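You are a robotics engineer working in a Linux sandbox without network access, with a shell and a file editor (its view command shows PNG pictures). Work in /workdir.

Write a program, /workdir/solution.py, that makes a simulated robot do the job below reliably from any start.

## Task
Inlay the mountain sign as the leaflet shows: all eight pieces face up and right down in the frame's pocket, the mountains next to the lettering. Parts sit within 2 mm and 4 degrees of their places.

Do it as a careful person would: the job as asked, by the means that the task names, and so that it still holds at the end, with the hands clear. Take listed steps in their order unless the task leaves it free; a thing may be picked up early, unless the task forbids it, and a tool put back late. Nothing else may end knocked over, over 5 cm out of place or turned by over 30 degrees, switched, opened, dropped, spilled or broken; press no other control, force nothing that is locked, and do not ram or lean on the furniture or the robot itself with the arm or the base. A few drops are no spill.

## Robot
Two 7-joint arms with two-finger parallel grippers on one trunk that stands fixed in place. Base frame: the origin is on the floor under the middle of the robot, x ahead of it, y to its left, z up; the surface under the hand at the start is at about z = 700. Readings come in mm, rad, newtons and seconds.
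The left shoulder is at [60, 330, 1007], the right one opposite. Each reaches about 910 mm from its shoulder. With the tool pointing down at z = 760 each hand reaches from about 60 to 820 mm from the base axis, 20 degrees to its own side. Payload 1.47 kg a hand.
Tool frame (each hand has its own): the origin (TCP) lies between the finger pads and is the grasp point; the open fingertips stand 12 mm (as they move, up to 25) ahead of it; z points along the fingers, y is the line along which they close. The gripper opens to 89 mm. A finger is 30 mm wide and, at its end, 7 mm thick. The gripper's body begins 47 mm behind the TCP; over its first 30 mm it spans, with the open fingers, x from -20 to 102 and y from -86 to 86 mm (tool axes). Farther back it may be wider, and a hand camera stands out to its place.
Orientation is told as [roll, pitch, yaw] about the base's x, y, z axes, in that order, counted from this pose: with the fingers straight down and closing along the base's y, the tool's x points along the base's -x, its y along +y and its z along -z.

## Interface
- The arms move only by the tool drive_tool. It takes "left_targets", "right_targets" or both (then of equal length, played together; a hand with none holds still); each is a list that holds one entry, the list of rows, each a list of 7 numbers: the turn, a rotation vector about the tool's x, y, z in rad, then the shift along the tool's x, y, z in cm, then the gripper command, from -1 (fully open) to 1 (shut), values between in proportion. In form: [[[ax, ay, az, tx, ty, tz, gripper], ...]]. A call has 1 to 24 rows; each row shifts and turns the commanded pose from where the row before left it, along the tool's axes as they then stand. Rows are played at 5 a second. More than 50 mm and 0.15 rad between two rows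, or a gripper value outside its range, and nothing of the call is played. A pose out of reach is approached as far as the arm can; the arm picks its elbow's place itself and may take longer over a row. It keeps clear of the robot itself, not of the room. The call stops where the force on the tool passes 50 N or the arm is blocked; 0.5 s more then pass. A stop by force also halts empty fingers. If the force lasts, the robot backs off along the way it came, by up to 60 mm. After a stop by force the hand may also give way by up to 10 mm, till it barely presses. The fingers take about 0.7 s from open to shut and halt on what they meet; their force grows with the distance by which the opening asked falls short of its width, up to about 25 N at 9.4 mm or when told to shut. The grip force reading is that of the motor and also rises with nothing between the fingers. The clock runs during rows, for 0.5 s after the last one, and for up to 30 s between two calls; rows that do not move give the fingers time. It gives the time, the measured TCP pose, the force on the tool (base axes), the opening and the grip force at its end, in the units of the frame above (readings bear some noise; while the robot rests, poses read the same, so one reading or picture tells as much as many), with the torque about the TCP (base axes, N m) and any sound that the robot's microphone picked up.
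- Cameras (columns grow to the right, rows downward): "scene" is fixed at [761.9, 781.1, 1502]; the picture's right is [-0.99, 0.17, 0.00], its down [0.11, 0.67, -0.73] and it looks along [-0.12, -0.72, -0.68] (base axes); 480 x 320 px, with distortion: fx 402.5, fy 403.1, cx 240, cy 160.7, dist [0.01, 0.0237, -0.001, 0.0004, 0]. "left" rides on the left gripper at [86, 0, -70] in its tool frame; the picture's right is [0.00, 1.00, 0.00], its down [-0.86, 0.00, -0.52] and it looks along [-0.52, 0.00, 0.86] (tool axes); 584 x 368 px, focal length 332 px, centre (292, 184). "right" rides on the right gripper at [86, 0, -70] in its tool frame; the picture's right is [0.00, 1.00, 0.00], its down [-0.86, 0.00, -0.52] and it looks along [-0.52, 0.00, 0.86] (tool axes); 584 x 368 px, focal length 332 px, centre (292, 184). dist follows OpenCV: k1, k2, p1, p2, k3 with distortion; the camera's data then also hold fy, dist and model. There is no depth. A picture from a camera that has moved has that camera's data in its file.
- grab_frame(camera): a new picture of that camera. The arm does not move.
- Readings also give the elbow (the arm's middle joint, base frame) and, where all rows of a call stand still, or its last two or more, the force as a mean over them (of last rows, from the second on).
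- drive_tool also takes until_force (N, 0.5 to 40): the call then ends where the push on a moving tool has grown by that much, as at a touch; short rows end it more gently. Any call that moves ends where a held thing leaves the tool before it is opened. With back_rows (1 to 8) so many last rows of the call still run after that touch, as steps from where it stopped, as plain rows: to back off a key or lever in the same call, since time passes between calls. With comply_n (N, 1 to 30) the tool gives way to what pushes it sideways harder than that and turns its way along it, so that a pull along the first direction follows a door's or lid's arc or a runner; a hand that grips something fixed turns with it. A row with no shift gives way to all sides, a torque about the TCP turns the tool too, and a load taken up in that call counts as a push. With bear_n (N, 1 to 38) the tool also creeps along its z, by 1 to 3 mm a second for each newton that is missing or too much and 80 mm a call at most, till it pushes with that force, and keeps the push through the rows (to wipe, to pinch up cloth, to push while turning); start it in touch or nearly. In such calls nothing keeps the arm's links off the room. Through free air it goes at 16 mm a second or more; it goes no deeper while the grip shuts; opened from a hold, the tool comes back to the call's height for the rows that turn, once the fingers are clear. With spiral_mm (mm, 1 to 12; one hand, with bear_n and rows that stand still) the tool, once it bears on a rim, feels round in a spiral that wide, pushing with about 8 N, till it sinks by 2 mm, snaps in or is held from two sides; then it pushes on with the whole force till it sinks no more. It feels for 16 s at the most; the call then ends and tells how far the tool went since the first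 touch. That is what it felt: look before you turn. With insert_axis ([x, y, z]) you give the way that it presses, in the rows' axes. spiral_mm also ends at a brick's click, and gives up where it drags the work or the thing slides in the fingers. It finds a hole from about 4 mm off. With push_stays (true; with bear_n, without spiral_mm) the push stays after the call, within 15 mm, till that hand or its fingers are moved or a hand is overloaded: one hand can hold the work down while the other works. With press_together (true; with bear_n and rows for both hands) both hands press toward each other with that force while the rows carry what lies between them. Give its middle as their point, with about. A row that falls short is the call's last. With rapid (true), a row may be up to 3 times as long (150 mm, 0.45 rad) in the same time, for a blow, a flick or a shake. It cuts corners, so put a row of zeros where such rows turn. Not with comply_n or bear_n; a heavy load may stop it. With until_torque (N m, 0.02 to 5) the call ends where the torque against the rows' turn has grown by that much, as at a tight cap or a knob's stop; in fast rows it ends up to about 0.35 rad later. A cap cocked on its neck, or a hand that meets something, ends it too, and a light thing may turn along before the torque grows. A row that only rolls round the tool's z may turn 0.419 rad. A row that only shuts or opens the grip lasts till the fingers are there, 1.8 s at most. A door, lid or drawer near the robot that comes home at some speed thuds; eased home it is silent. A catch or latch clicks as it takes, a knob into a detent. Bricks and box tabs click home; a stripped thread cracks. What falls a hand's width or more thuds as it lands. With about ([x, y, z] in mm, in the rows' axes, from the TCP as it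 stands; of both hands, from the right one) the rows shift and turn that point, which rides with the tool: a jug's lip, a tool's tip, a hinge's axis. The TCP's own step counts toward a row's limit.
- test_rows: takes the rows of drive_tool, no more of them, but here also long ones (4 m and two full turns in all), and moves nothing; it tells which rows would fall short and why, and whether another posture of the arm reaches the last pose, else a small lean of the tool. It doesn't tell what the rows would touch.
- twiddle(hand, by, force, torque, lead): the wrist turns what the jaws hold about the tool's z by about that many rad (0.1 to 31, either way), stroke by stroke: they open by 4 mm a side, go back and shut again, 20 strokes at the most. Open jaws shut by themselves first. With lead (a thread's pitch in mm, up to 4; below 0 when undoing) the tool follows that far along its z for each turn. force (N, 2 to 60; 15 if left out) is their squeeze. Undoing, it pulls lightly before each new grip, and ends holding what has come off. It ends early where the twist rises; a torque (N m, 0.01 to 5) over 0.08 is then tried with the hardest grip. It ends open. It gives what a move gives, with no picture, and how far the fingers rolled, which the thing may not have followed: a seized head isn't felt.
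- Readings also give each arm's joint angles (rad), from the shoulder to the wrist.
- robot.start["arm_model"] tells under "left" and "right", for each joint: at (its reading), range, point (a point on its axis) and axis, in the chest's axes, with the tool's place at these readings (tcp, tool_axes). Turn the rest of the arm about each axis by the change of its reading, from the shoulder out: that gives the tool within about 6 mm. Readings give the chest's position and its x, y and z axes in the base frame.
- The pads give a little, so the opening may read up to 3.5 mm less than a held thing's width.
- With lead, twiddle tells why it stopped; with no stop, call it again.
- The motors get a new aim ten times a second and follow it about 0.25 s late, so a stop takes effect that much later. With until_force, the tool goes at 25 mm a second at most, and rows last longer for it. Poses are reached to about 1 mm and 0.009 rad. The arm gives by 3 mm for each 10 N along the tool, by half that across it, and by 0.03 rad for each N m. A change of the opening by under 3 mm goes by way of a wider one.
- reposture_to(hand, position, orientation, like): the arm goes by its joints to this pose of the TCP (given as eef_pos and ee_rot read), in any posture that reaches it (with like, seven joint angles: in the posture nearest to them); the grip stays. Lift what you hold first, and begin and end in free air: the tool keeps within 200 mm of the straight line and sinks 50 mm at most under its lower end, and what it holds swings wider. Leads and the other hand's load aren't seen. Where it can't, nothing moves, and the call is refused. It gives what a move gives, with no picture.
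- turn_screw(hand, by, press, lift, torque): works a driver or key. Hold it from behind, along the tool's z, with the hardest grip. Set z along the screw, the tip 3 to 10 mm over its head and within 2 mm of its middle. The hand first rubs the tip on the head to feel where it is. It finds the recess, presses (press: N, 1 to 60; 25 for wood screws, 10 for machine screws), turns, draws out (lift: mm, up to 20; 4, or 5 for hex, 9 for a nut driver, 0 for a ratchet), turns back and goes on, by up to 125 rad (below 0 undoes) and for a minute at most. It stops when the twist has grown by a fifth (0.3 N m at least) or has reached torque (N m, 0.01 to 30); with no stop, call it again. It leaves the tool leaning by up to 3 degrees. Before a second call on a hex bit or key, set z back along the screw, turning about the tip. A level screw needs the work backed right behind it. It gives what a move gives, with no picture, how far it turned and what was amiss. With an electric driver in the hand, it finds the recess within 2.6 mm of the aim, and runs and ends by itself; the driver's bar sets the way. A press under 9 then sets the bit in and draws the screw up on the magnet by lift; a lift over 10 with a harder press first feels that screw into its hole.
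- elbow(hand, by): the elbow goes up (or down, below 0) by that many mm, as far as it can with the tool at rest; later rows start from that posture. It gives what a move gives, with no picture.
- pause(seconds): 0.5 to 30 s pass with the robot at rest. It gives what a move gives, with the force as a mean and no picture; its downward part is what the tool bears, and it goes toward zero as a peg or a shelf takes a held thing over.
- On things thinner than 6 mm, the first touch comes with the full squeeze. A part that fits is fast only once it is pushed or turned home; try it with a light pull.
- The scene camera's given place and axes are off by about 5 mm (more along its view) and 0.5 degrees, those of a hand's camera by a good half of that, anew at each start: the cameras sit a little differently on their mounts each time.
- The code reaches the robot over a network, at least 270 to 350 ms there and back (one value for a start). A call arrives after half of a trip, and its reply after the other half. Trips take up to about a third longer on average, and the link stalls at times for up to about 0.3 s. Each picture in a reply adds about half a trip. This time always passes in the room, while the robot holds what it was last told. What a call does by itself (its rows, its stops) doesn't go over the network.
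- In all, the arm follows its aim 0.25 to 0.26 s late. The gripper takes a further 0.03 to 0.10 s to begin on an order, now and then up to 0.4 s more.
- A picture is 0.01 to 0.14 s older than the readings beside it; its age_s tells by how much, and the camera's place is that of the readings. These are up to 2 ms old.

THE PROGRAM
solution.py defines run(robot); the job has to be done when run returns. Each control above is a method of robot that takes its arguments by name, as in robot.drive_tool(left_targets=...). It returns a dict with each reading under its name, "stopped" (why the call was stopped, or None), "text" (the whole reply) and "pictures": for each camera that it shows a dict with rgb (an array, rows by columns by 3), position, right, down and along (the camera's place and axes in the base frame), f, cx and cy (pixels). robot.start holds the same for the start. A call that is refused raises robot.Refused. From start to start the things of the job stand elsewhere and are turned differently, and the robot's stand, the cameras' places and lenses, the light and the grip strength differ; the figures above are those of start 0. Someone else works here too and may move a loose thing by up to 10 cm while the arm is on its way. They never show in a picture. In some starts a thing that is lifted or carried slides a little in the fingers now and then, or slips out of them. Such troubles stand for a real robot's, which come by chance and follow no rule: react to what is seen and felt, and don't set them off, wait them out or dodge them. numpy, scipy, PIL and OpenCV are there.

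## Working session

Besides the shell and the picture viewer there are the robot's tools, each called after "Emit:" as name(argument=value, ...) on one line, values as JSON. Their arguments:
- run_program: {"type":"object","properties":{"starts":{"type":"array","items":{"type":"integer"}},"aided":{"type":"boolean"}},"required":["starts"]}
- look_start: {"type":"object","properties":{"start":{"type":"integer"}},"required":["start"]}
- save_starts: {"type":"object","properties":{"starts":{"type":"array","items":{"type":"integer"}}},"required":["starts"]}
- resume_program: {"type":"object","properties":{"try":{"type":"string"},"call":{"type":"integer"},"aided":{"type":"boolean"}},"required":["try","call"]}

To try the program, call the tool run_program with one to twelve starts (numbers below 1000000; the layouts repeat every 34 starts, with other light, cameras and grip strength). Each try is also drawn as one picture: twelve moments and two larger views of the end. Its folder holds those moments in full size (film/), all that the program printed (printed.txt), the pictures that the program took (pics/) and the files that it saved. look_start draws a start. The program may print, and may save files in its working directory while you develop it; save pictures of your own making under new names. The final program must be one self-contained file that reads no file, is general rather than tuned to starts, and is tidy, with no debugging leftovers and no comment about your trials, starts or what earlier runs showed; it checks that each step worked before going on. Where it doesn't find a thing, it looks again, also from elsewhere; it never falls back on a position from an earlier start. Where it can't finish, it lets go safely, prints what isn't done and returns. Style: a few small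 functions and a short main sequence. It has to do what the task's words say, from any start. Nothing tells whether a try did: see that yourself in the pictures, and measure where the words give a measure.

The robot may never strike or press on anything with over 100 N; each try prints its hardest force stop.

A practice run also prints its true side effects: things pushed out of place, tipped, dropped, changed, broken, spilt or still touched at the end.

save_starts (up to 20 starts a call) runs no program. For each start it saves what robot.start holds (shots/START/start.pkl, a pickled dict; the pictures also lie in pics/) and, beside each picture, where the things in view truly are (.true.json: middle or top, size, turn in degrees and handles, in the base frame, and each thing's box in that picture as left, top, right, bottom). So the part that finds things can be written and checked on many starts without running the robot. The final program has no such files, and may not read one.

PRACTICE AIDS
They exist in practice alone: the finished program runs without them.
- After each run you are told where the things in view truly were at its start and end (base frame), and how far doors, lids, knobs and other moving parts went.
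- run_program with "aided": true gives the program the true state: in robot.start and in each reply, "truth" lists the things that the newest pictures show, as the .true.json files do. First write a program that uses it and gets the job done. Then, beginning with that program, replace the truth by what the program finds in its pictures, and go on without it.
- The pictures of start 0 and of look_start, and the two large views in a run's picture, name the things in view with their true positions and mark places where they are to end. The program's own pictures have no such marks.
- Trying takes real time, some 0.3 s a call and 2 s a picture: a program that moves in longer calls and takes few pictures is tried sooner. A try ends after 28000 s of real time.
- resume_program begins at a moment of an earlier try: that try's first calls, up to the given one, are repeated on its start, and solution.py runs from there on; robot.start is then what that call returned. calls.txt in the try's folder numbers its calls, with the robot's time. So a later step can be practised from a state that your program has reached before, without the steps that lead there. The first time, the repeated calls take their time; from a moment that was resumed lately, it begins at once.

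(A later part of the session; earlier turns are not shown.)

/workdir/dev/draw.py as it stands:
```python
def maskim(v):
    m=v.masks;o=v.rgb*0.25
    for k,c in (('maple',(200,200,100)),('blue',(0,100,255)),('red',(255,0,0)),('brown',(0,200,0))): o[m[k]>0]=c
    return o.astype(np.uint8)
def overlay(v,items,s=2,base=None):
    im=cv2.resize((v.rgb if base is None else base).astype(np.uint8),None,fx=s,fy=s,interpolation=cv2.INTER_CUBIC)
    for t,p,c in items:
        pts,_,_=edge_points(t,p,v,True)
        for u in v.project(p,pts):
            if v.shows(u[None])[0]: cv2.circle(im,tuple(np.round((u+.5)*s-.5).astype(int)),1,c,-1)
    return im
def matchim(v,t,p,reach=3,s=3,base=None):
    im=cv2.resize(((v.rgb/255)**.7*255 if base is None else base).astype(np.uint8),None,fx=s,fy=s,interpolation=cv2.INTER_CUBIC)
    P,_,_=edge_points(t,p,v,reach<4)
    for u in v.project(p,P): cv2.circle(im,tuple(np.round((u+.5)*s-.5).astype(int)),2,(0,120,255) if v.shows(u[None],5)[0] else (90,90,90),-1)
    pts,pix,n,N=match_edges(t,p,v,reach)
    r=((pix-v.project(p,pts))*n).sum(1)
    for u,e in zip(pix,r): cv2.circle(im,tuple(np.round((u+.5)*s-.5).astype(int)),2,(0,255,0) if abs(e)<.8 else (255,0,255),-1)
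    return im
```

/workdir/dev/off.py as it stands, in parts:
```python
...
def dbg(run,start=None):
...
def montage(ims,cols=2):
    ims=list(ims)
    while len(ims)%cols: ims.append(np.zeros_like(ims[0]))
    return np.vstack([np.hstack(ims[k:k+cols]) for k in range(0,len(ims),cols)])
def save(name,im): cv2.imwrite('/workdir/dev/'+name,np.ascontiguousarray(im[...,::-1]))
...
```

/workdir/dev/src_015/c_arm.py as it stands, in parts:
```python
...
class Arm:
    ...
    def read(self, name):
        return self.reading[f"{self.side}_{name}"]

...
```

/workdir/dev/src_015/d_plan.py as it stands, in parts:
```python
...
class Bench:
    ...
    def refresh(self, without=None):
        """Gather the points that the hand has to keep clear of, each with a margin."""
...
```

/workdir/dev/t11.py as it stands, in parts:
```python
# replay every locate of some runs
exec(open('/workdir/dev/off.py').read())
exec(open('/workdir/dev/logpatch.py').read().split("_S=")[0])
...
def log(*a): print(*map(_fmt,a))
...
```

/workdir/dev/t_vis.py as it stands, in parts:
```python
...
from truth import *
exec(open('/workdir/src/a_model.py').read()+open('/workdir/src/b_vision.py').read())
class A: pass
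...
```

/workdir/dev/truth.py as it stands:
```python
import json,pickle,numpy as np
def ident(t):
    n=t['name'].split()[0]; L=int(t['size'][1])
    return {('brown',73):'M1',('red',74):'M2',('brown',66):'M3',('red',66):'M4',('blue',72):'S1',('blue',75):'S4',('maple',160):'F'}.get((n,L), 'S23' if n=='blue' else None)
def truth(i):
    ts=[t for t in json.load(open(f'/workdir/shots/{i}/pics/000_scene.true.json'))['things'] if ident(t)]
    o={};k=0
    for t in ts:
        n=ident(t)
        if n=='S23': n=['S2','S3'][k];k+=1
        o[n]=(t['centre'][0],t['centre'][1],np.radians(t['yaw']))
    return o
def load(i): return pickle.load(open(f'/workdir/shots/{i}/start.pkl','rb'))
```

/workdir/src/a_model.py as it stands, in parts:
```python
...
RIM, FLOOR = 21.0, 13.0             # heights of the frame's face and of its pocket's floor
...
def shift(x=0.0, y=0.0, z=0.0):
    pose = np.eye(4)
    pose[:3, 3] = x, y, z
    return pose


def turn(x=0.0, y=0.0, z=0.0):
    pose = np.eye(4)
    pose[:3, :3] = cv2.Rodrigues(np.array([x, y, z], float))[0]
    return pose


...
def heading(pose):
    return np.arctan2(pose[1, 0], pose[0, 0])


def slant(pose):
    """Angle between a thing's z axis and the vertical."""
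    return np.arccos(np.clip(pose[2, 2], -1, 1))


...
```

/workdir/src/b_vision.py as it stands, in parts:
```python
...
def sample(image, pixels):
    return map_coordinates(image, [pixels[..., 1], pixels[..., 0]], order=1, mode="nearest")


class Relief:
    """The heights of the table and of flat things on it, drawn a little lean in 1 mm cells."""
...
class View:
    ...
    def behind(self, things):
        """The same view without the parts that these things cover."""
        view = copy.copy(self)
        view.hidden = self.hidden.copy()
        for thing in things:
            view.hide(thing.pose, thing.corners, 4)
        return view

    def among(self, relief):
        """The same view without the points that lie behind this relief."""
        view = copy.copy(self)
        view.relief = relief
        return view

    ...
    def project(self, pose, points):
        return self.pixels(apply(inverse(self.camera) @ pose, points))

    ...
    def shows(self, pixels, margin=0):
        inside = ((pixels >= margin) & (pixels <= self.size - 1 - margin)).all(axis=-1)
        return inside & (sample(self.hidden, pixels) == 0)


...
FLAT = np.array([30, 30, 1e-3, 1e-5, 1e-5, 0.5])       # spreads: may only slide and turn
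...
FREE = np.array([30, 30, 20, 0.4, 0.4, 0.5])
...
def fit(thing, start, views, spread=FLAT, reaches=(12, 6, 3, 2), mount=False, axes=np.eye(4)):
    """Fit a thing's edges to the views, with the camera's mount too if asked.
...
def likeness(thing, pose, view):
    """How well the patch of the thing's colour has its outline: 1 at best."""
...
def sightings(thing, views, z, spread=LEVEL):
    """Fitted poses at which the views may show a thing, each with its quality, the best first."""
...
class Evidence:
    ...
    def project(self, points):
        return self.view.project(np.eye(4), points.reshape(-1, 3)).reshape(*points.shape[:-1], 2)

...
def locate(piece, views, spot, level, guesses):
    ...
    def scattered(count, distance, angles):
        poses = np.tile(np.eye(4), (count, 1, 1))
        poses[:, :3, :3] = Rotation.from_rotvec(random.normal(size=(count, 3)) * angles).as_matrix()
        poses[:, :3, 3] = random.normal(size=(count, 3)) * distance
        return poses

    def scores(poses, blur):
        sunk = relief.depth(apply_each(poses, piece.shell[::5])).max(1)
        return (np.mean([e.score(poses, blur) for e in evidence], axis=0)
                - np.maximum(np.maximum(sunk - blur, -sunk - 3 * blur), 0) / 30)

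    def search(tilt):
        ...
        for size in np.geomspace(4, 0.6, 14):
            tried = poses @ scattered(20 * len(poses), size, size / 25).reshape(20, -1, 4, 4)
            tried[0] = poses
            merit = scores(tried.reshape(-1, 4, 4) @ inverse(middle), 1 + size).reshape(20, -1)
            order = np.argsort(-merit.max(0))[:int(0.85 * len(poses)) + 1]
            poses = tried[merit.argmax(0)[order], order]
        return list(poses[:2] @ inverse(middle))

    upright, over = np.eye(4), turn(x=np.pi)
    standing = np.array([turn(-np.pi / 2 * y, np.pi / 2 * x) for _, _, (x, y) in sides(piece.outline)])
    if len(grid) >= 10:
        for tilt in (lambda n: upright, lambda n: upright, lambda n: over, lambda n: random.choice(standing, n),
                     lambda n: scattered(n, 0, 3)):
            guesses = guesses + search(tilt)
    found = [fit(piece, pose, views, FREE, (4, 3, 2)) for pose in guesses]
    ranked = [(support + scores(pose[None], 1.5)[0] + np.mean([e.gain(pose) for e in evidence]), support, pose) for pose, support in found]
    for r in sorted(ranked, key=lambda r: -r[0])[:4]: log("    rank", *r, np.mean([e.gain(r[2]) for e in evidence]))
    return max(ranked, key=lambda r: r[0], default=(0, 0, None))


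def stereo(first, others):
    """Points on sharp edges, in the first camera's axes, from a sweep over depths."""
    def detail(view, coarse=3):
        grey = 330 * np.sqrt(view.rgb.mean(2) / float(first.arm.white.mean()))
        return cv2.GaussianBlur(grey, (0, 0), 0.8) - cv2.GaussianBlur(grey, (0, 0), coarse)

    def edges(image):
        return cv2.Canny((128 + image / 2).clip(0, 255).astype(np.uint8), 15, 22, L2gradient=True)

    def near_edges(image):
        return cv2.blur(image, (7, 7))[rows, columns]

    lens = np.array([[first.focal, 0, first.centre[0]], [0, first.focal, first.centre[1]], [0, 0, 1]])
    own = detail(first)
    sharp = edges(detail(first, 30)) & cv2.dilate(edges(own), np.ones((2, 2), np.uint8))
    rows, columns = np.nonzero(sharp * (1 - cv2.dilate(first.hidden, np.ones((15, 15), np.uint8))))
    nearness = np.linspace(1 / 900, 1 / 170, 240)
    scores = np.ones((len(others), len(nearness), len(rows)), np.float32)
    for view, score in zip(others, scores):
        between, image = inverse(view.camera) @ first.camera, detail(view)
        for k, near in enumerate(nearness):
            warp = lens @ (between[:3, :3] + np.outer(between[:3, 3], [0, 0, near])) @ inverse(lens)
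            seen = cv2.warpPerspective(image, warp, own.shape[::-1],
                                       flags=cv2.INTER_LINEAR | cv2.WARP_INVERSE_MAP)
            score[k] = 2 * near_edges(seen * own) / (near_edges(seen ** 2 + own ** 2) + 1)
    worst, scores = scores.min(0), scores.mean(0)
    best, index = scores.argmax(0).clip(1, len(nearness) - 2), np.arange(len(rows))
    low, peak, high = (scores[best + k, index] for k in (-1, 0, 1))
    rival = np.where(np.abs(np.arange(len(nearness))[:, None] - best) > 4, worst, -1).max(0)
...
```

View /workdir/dev/a.png

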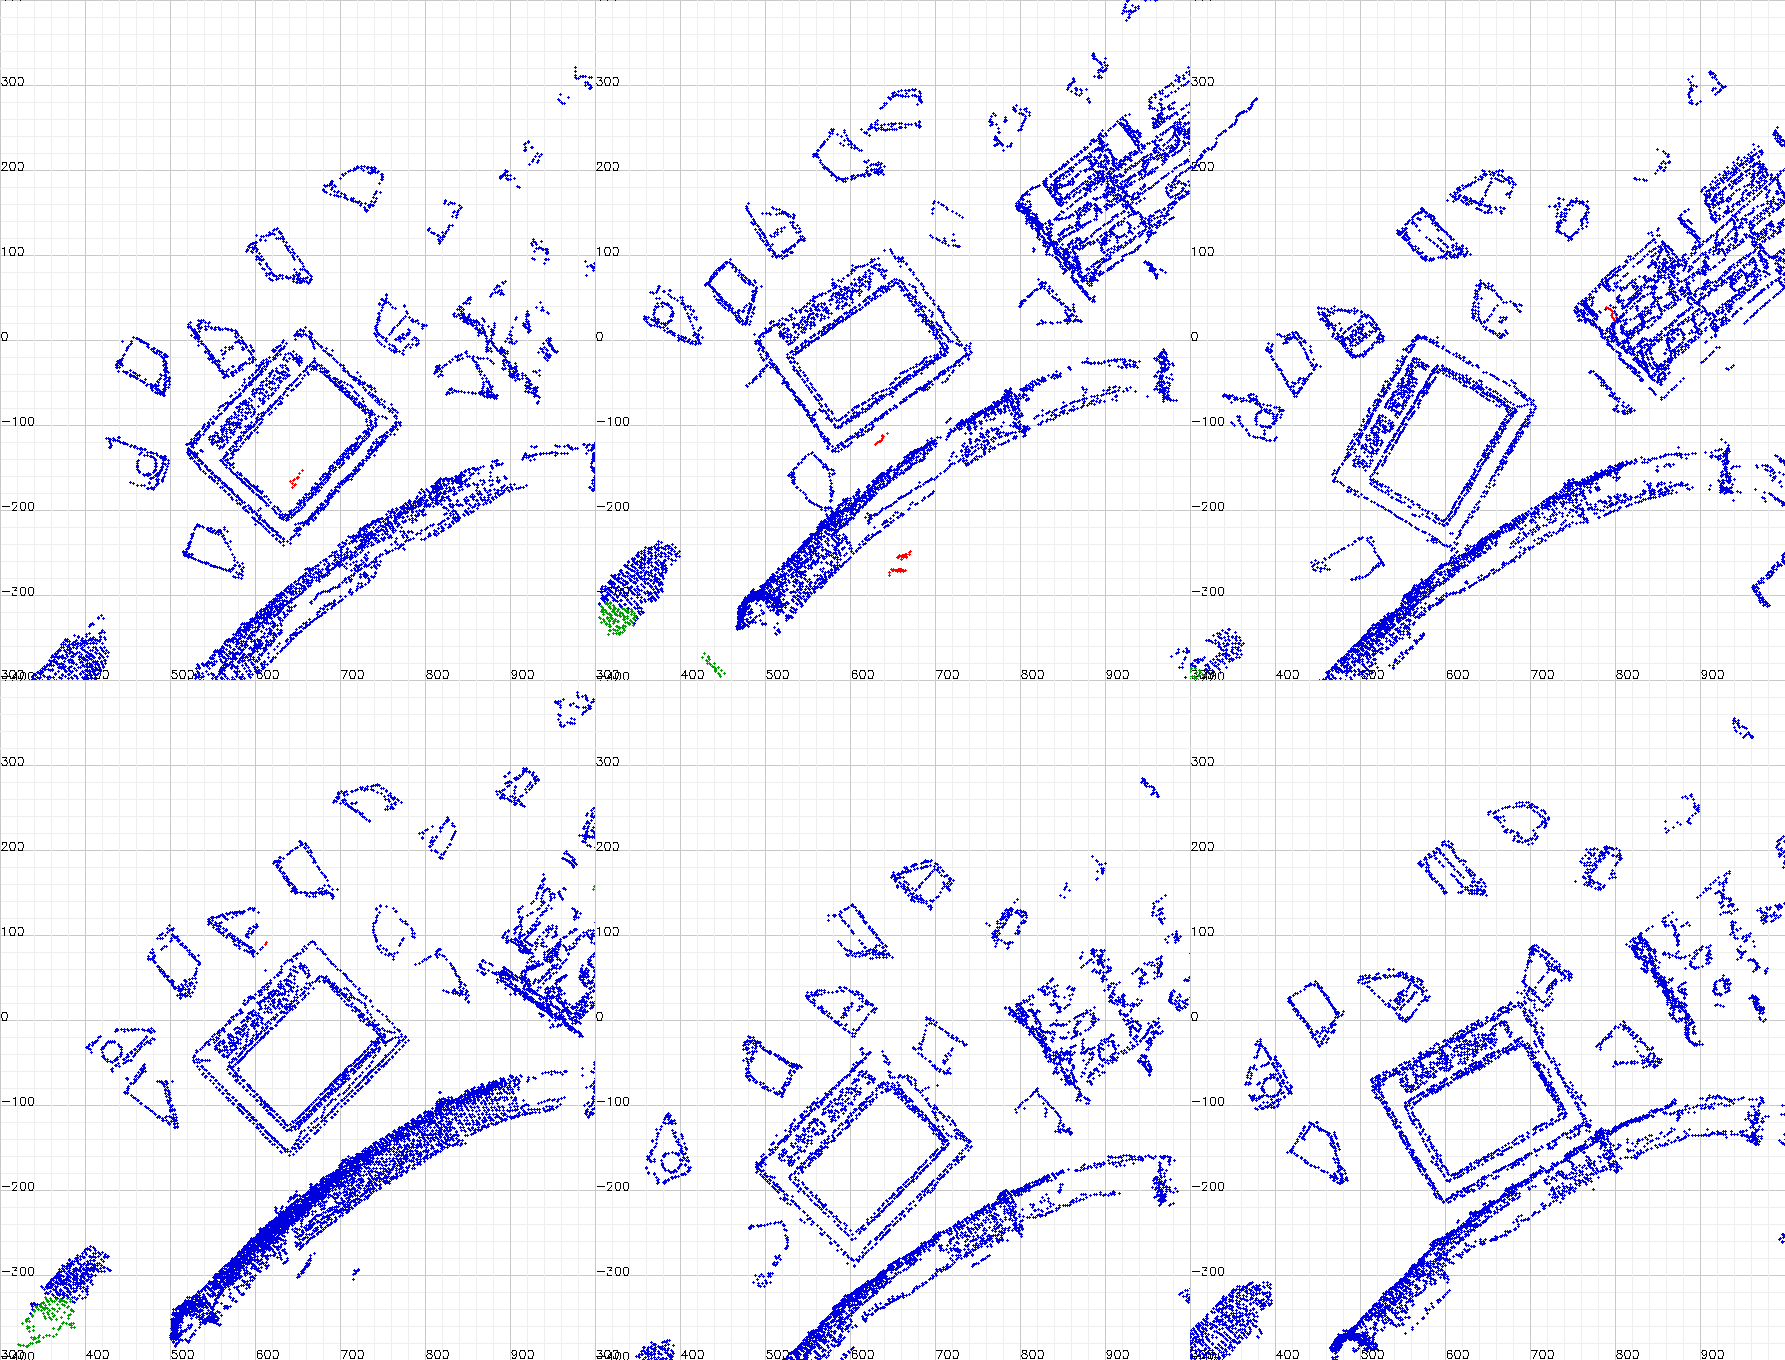

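```bash
cd /workdir; cp -r src dev/src_015b; python3 - <<'EOF'
import re
p='src/b_vision.py'; s=open(p).read()

old=s[s.index('def stereo(first, others):'):s.index('    def near_edges(image):')]
new='''def detail(view, coarse):
    """A view's brightness without what is coarser than so many pixels."""
    grey = 330 * np.sqrt(view.rgb.mean(2) / float(view.arm.white.mean()))
    return cv2.GaussianBlur(grey, (0, 0), 0.8) - cv2.GaussianBlur(grey, (0, 0), coarse)


def edge_image(image, least=15):
    return cv2.Canny((128 + image / 2).clip(0, 255).astype(np.uint8), least, 1.5 * least, L2gradient=True)


def stereo(first, others):
    """Points on sharp edges, in the first camera's axes, from a sweep over depths."""
'''
s=s.replace(old,new)
s=s.replace('''    own = detail(first)
    sharp = edges(detail(first, 30)) & cv2.dilate(edges(own), np.ones((2, 2), np.uint8))''','''    own = detail(first, 3)
    sharp = edge_image(detail(first, 30)) & cv2.dilate(edge_image(own), np.ones((2, 2), np.uint8))''')
s=s.replace("first.camera, detail(view)\n","first.camera, detail(view, 3)\n")
s=s.rstrip('\n')+'''


def witnessed(points, views):
    """For each point, how many of the views show its place, and how many show an edge there."""
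    counts = np.zeros((len(points), 2))
    for view in views:
        pixels = view.project(np.eye(4), points)
        distance = cv2.distanceTransform(255 - edge_image(detail(view, 30), 10), cv2.DIST_L2, 3)
        counts += view.shows(pixels, 5)[:, None] * np.c_[np.ones(len(points)), sample(distance, pixels) < 3]
    return counts


'''
old=s[s.index('    found = [fit(piece, pose, views, FREE, (4, 3, 2)) for pose in guesses]'):s.index('def detail(view')]
s=s.replace('''    if len(grid) >= 10:
        for tilt in (lambda n: upright, lambda n: upright, lambda n: over, lambda n: random.choice(standing, n),
                     lambda n: scattered(n, 0, 3)):
            guesses = guesses + search(tilt)
''','''    tilts = [lambda n: upright, lambda n: upright, lambda n: over, lambda n: random.choice(standing, n),
             lambda n: scattered(n, 0, 3)]
    loose = [ranked(pose, FREE) for tilt in tilts * (len(grid) >= 10) for pose in search(tilt)]
''')
s=s.replace(old,'''    floors = [shift(*pose[:2, 3], z) @ turn(z=heading(pose)) for _, _, pose in loose
              for z in (level, level + FLOOR) if slant(pose) < 0.15 and abs(pose[2, 3] - z) < 5]
    found = loose + [ranked(pose, FLAT, bonus=0.15) for pose in guesses + floors]
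    for r in sorted(found, key=lambda r: -r[0])[:4]: log("    rank", *r)
    return max(found, key=lambda f: f[0], default=(0, 0, None))


''')
s=s.replace('''    upright, over = np.eye(4), turn(x=np.pi)
''','''    def ranked(pose, spread, bonus=0.0):
        pose, support = fit(piece, pose, views, spread, (4, 3, 2))
        gain = np.mean([e.gain(pose) for e in evidence])
        return support + scores(pose[None], 1.5)[0] + gain + bonus, support, pose

    upright, over = np.eye(4), turn(x=np.pi)
''')
open(p,'w').write(s)
EOF
timeout 550 python3 dev/t11.py a.png 015_start17 015_start17:344,367,387 2>&1 | cut -c1-150
```

```text
015_start17 [344 651s] located blue sky piece 3 1.00 <679.9 -124.7 731.3 yaw -66.3 tilt -41.8,-11.1> <-32.5 0.1 18.6 yaw 67.1 tilt -41.8,-11.1
    rank 2.17 0.60 <658.5 -148.2 712.7 yaw -133.8 tilt 0.0,-0.0>
    rank 2.02 0.78 <666.5 -159.2 714.4 yaw 53.8 tilt -3.2,-18.8>
    rank 1.93 0.74 <664.5 -164.4 719.6 yaw 43.9 tilt -23.7,-26.0>
    rank 1.91 0.67 <667.7 -161.2 715.1 yaw 54.0 tilt -4.8,-24.4>
  t 7.4
015_start17 [367 703s] located blue sky piece 3 0.87 <657.1 -148.2 712.9 yaw -132.9 tilt 0.8,-1.4> <-0.6 -1.2 0.2 yaw 0.4 tilt 0.8,-1.4>
    rank 2.14 0.70 <657.6 -148.4 712.7 yaw -132.8 tilt -0.0,-0.0>
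    rank 2.14 0.70 <657.6 -148.4 712.7 yaw -132.8 tilt -0.0,-0.0>
    rank 2.14 0.70 <657.6 -148.4 712.7 yaw -132.8 tilt -0.0,-0.0>
    rank 2.14 0.70 <657.6 -148.4 712.7 yaw -132.8 tilt -0.0,-0.0>
  t 6.9
015_start17 [387 744s] located blue sky piece 3 0.93 <657.5 -147.9 713.1 yaw -133.3 tilt -0.9,-1.3> <-1.1 -1.4 0.5 yaw -0.2 tilt -0.9,-1.3>
    rank 2.47 0.78 <655.8 -147.2 715.5 yaw -132.4 tilt -0.5,-7.1>
    rank 2.46 0.78 <655.8 -147.2 715.5 yaw -132.4 tilt -0.4,-7.1>
    rank 2.45 0.78 <655.8 -147.1 715.5 yaw -132.3 tilt -0.4,-7.3>
    rank 2.45 0.78 <655.8 -147.1 715.5 yaw -132.3 tilt -0.4,-7.3>
  t 6.4
015_start17 [399 770s] located blue sky piece 3 0.93 <657.7 -148.2 713.0 yaw -133.2 tilt -0.8,-1.0> <-0.7 -0.6 0.3 yaw -0.1 tilt -0.8,-1.0>
    rank 2.56 0.74 <657.7 -148.5 712.7 yaw -132.7 tilt -0.0,-0.0>
    rank 2.56 0.74 <657.7 -148.5 712.7 yaw -132.7 tilt -0.0,-0.0>
    rank 2.56 0.74 <657.7 -148.5 712.7 yaw -132.7 tilt -0.0,-0.0>
    rank 2.56 0.74 <657.7 -148.5 712.7 yaw -132.7 tilt -0.0,-0.0>
  t 6.4
015_start17 [411 795s] located blue sky piece 3 0.91 <657.6 -148.3 713.3 yaw -133.4 tilt -0.7,-1.0> <-0.5 -0.6 0.6 yaw -0.1 tilt -0.7,-1.0>
    rank 2.50 0.71 <657.6 -148.5 712.7 yaw -132.8 tilt -0.0,-0.0>
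    rank 2.50 0.71 <657.6 -148.5 712.7 yaw -132.8 tilt -0.0,-0.0>
    rank 2.50 0.71 <657.6 -148.5 712.7 yaw -132.8 tilt -0.0,-0.0>
    rank 2.50 0.71 <657.6 -148.5 712.7 yaw -132.8 tilt -0.0,-0.0>
  t 6.7
015_start17 [344 651s] located blue sky piece 3 1.00 <679.9 -124.7 731.3 yaw -66.3 tilt -41.8,-11.1> <-32.5 0.1 18.6 yaw 67.1 tilt -41.8,-11.1
    rank 2.17 0.60 <658.5 -148.2 712.7 yaw -133.8 tilt 0.0,-0.0>
    rank 2.02 0.78 <666.5 -159.2 714.4 yaw 53.8 tilt -3.2,-18.8>
    rank 1.93 0.74 <664.5 -164.4 719.6 yaw 43.9 tilt -23.7,-26.0>
    rank 1.91 0.67 <667.7 -161.2 715.1 yaw 54.0 tilt -4.8,-24.4>
  t 6.2
015_start17 [367 703s] located blue sky piece 3 0.87 <657.1 -148.2 712.9 yaw -132.9 tilt 0.8,-1.4> <-0.6 -1.2 0.2 yaw 0.4 tilt 0.8,-1.4>
    rank 2.14 0.70 <657.6 -148.4 712.7 yaw -132.8 tilt -0.0,-0.0>
    rank 2.14 0.70 <657.6 -148.4 712.7 yaw -132.8 tilt -0.0,-0.0>
    rank 2.14 0.70 <657.6 -148.4 712.7 yaw -132.8 tilt -0.0,-0.0>
    rank 2.14 0.70 <657.6 -148.4 712.7 yaw -132.8 tilt -0.0,-0.0>
  t 5.8
015_start17 [387 744s] located blue sky piece 3 0.93 <657.5 -147.9 713.1 yaw -133.3 tilt -0.9,-1.3> <-1.1 -1.4 0.5 yaw -0.2 tilt -0.9,-1.3>
    rank 2.47 0.78 <655.8 -147.2 715.5 yaw -132.4 tilt -0.5,-7.1>
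    rank 2.46 0.78 <655.8 -147.2 715.5 yaw -132.4 tilt -0.4,-7.1>
    rank 2.45 0.78 <655.8 -147.1 715.5 yaw -132.3 tilt -0.4,-7.3>
    rank 2.45 0.78 <655.8 -147.1 715.5 yaw -132.3 tilt -0.4,-7.3>
  t 6.4
```

```bash
cd /workdir; cat > dev/t12.py <<'EOF'
exec(open('/workdir/dev/off.py').read())
b,V,d=dbg('015_start17')
for p in b.pieces[:6]: p.inlaid=True
b.refresh()
ims=[]
for v in V:
    if v.n in (297,334,358,370,374,378,390):
        print(v.n)
        for sc,pose in sightings(b.frame,[v],b.level,FLAT)[:2]:
            p1,s1=fit(b.frame,pose,[v],FLAT,(3,2))
            b.frame.pose=pose; b.refresh()
            p2,s2=fit(b.frame,pose,[v.behind(b.inlaid)],FLAT,(6,3,2))
            rel=Relief(b.inlaid,b.level)
            p3,s3=fit(b.frame,pose,[v.among(rel)],FLAT,(6,3,2))
            print('  ',round(sc,2),pose[:2,3],'support',round(s1,2),'behind',round(s2,2),'among',round(s3,2),'like',round(likeness(b.frame,pose,v),2), 'inlay',np.round([v.masks[p.colour][tuple(np.round(v.project(p.pose,p.face)).clip(0,v.size-1).astype(int).T[::-1])].mean() for p in b.inlaid],2))
        ims+=[v.rgb.astype(np.uint8),np.repeat((v.masks['maple']*255).astype(np.uint8)[...,None],3,2)]
save('a.png',montage(ims[4:12],4)[::1,::1])
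EOF
python3 dev/t12.py
```

```text
297
   0.8 [ 645.71 -112.14] support 0.78 behind 0.92 among 0.88 like 0.83 inlay [0.9  0.9  0.91 0.9  0.84 0.71]
   0.0 [ 645.8  -112.24] support 0.7 behind 0.83 among 0.71 like 0.69 inlay [0.04 0.   0.03 0.   0.   0.  ]
334
   0.83 [ 643.32 -109.13] support 0.8 behind 0.9 among 0.88 like 0.86 inlay [0.9  0.9  0.89 0.86 0.78 0.79]
   0.19 [ 662.3  -139.12] support 0.17 behind 0.28 among 0.22 like 0.15 inlay [0.54 0.12 0.   0.   0.01 0.6 ]
358
   0.79 [ 643.27 -110.4 ] support 0.78 behind 0.99 among 0.9 like 0.81 inlay [0.92 0.89 0.91 0.85 0.87 0.98]
   0.0 [ 643.22 -110.37] support 0.74 behind 0.92 among 0.8 like 0.76 inlay [0.1  0.   0.06 0.   0.   0.  ]
370
   0.61 [ 643.2 -110.2] support 0.49 behind 0.59 among 0.54 like 0.73 inlay [0.72 0.51 0.89 0.87 0.8  0.97]
   0.48 [ 619.92 -108.81] support 0.43 behind 0.59 among 0.45 like 0.53 inlay [0.   0.17 0.44 0.03 0.33 0.  ]
374
378
   0.65 [ 643.36 -110.65] support 0.57 behind 0.76 among 0.66 like 0.71 inlay [0.84 0.85 0.89 0.86 0.59 0.94]
   0.0 [ 643.55 -110.8 ] support 0.52 behind 0.81 among 0.51 like 0.63 inlay [0.11 0.   0.03 0.   0.   0.  ]
390
   0.76 [ 643.17 -110.11] support 0.77 behind 0.91 among 0.92 like 0.75 inlay [0.43 0.47 0.89 0.91 0.74 0.96]
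   0.0 [ 643.44 -110.11] support 0.66 behind 0.79 among 0.67 like 0.7 inlay [0.05 0.   0.07 0.   0.   0.  ]
```

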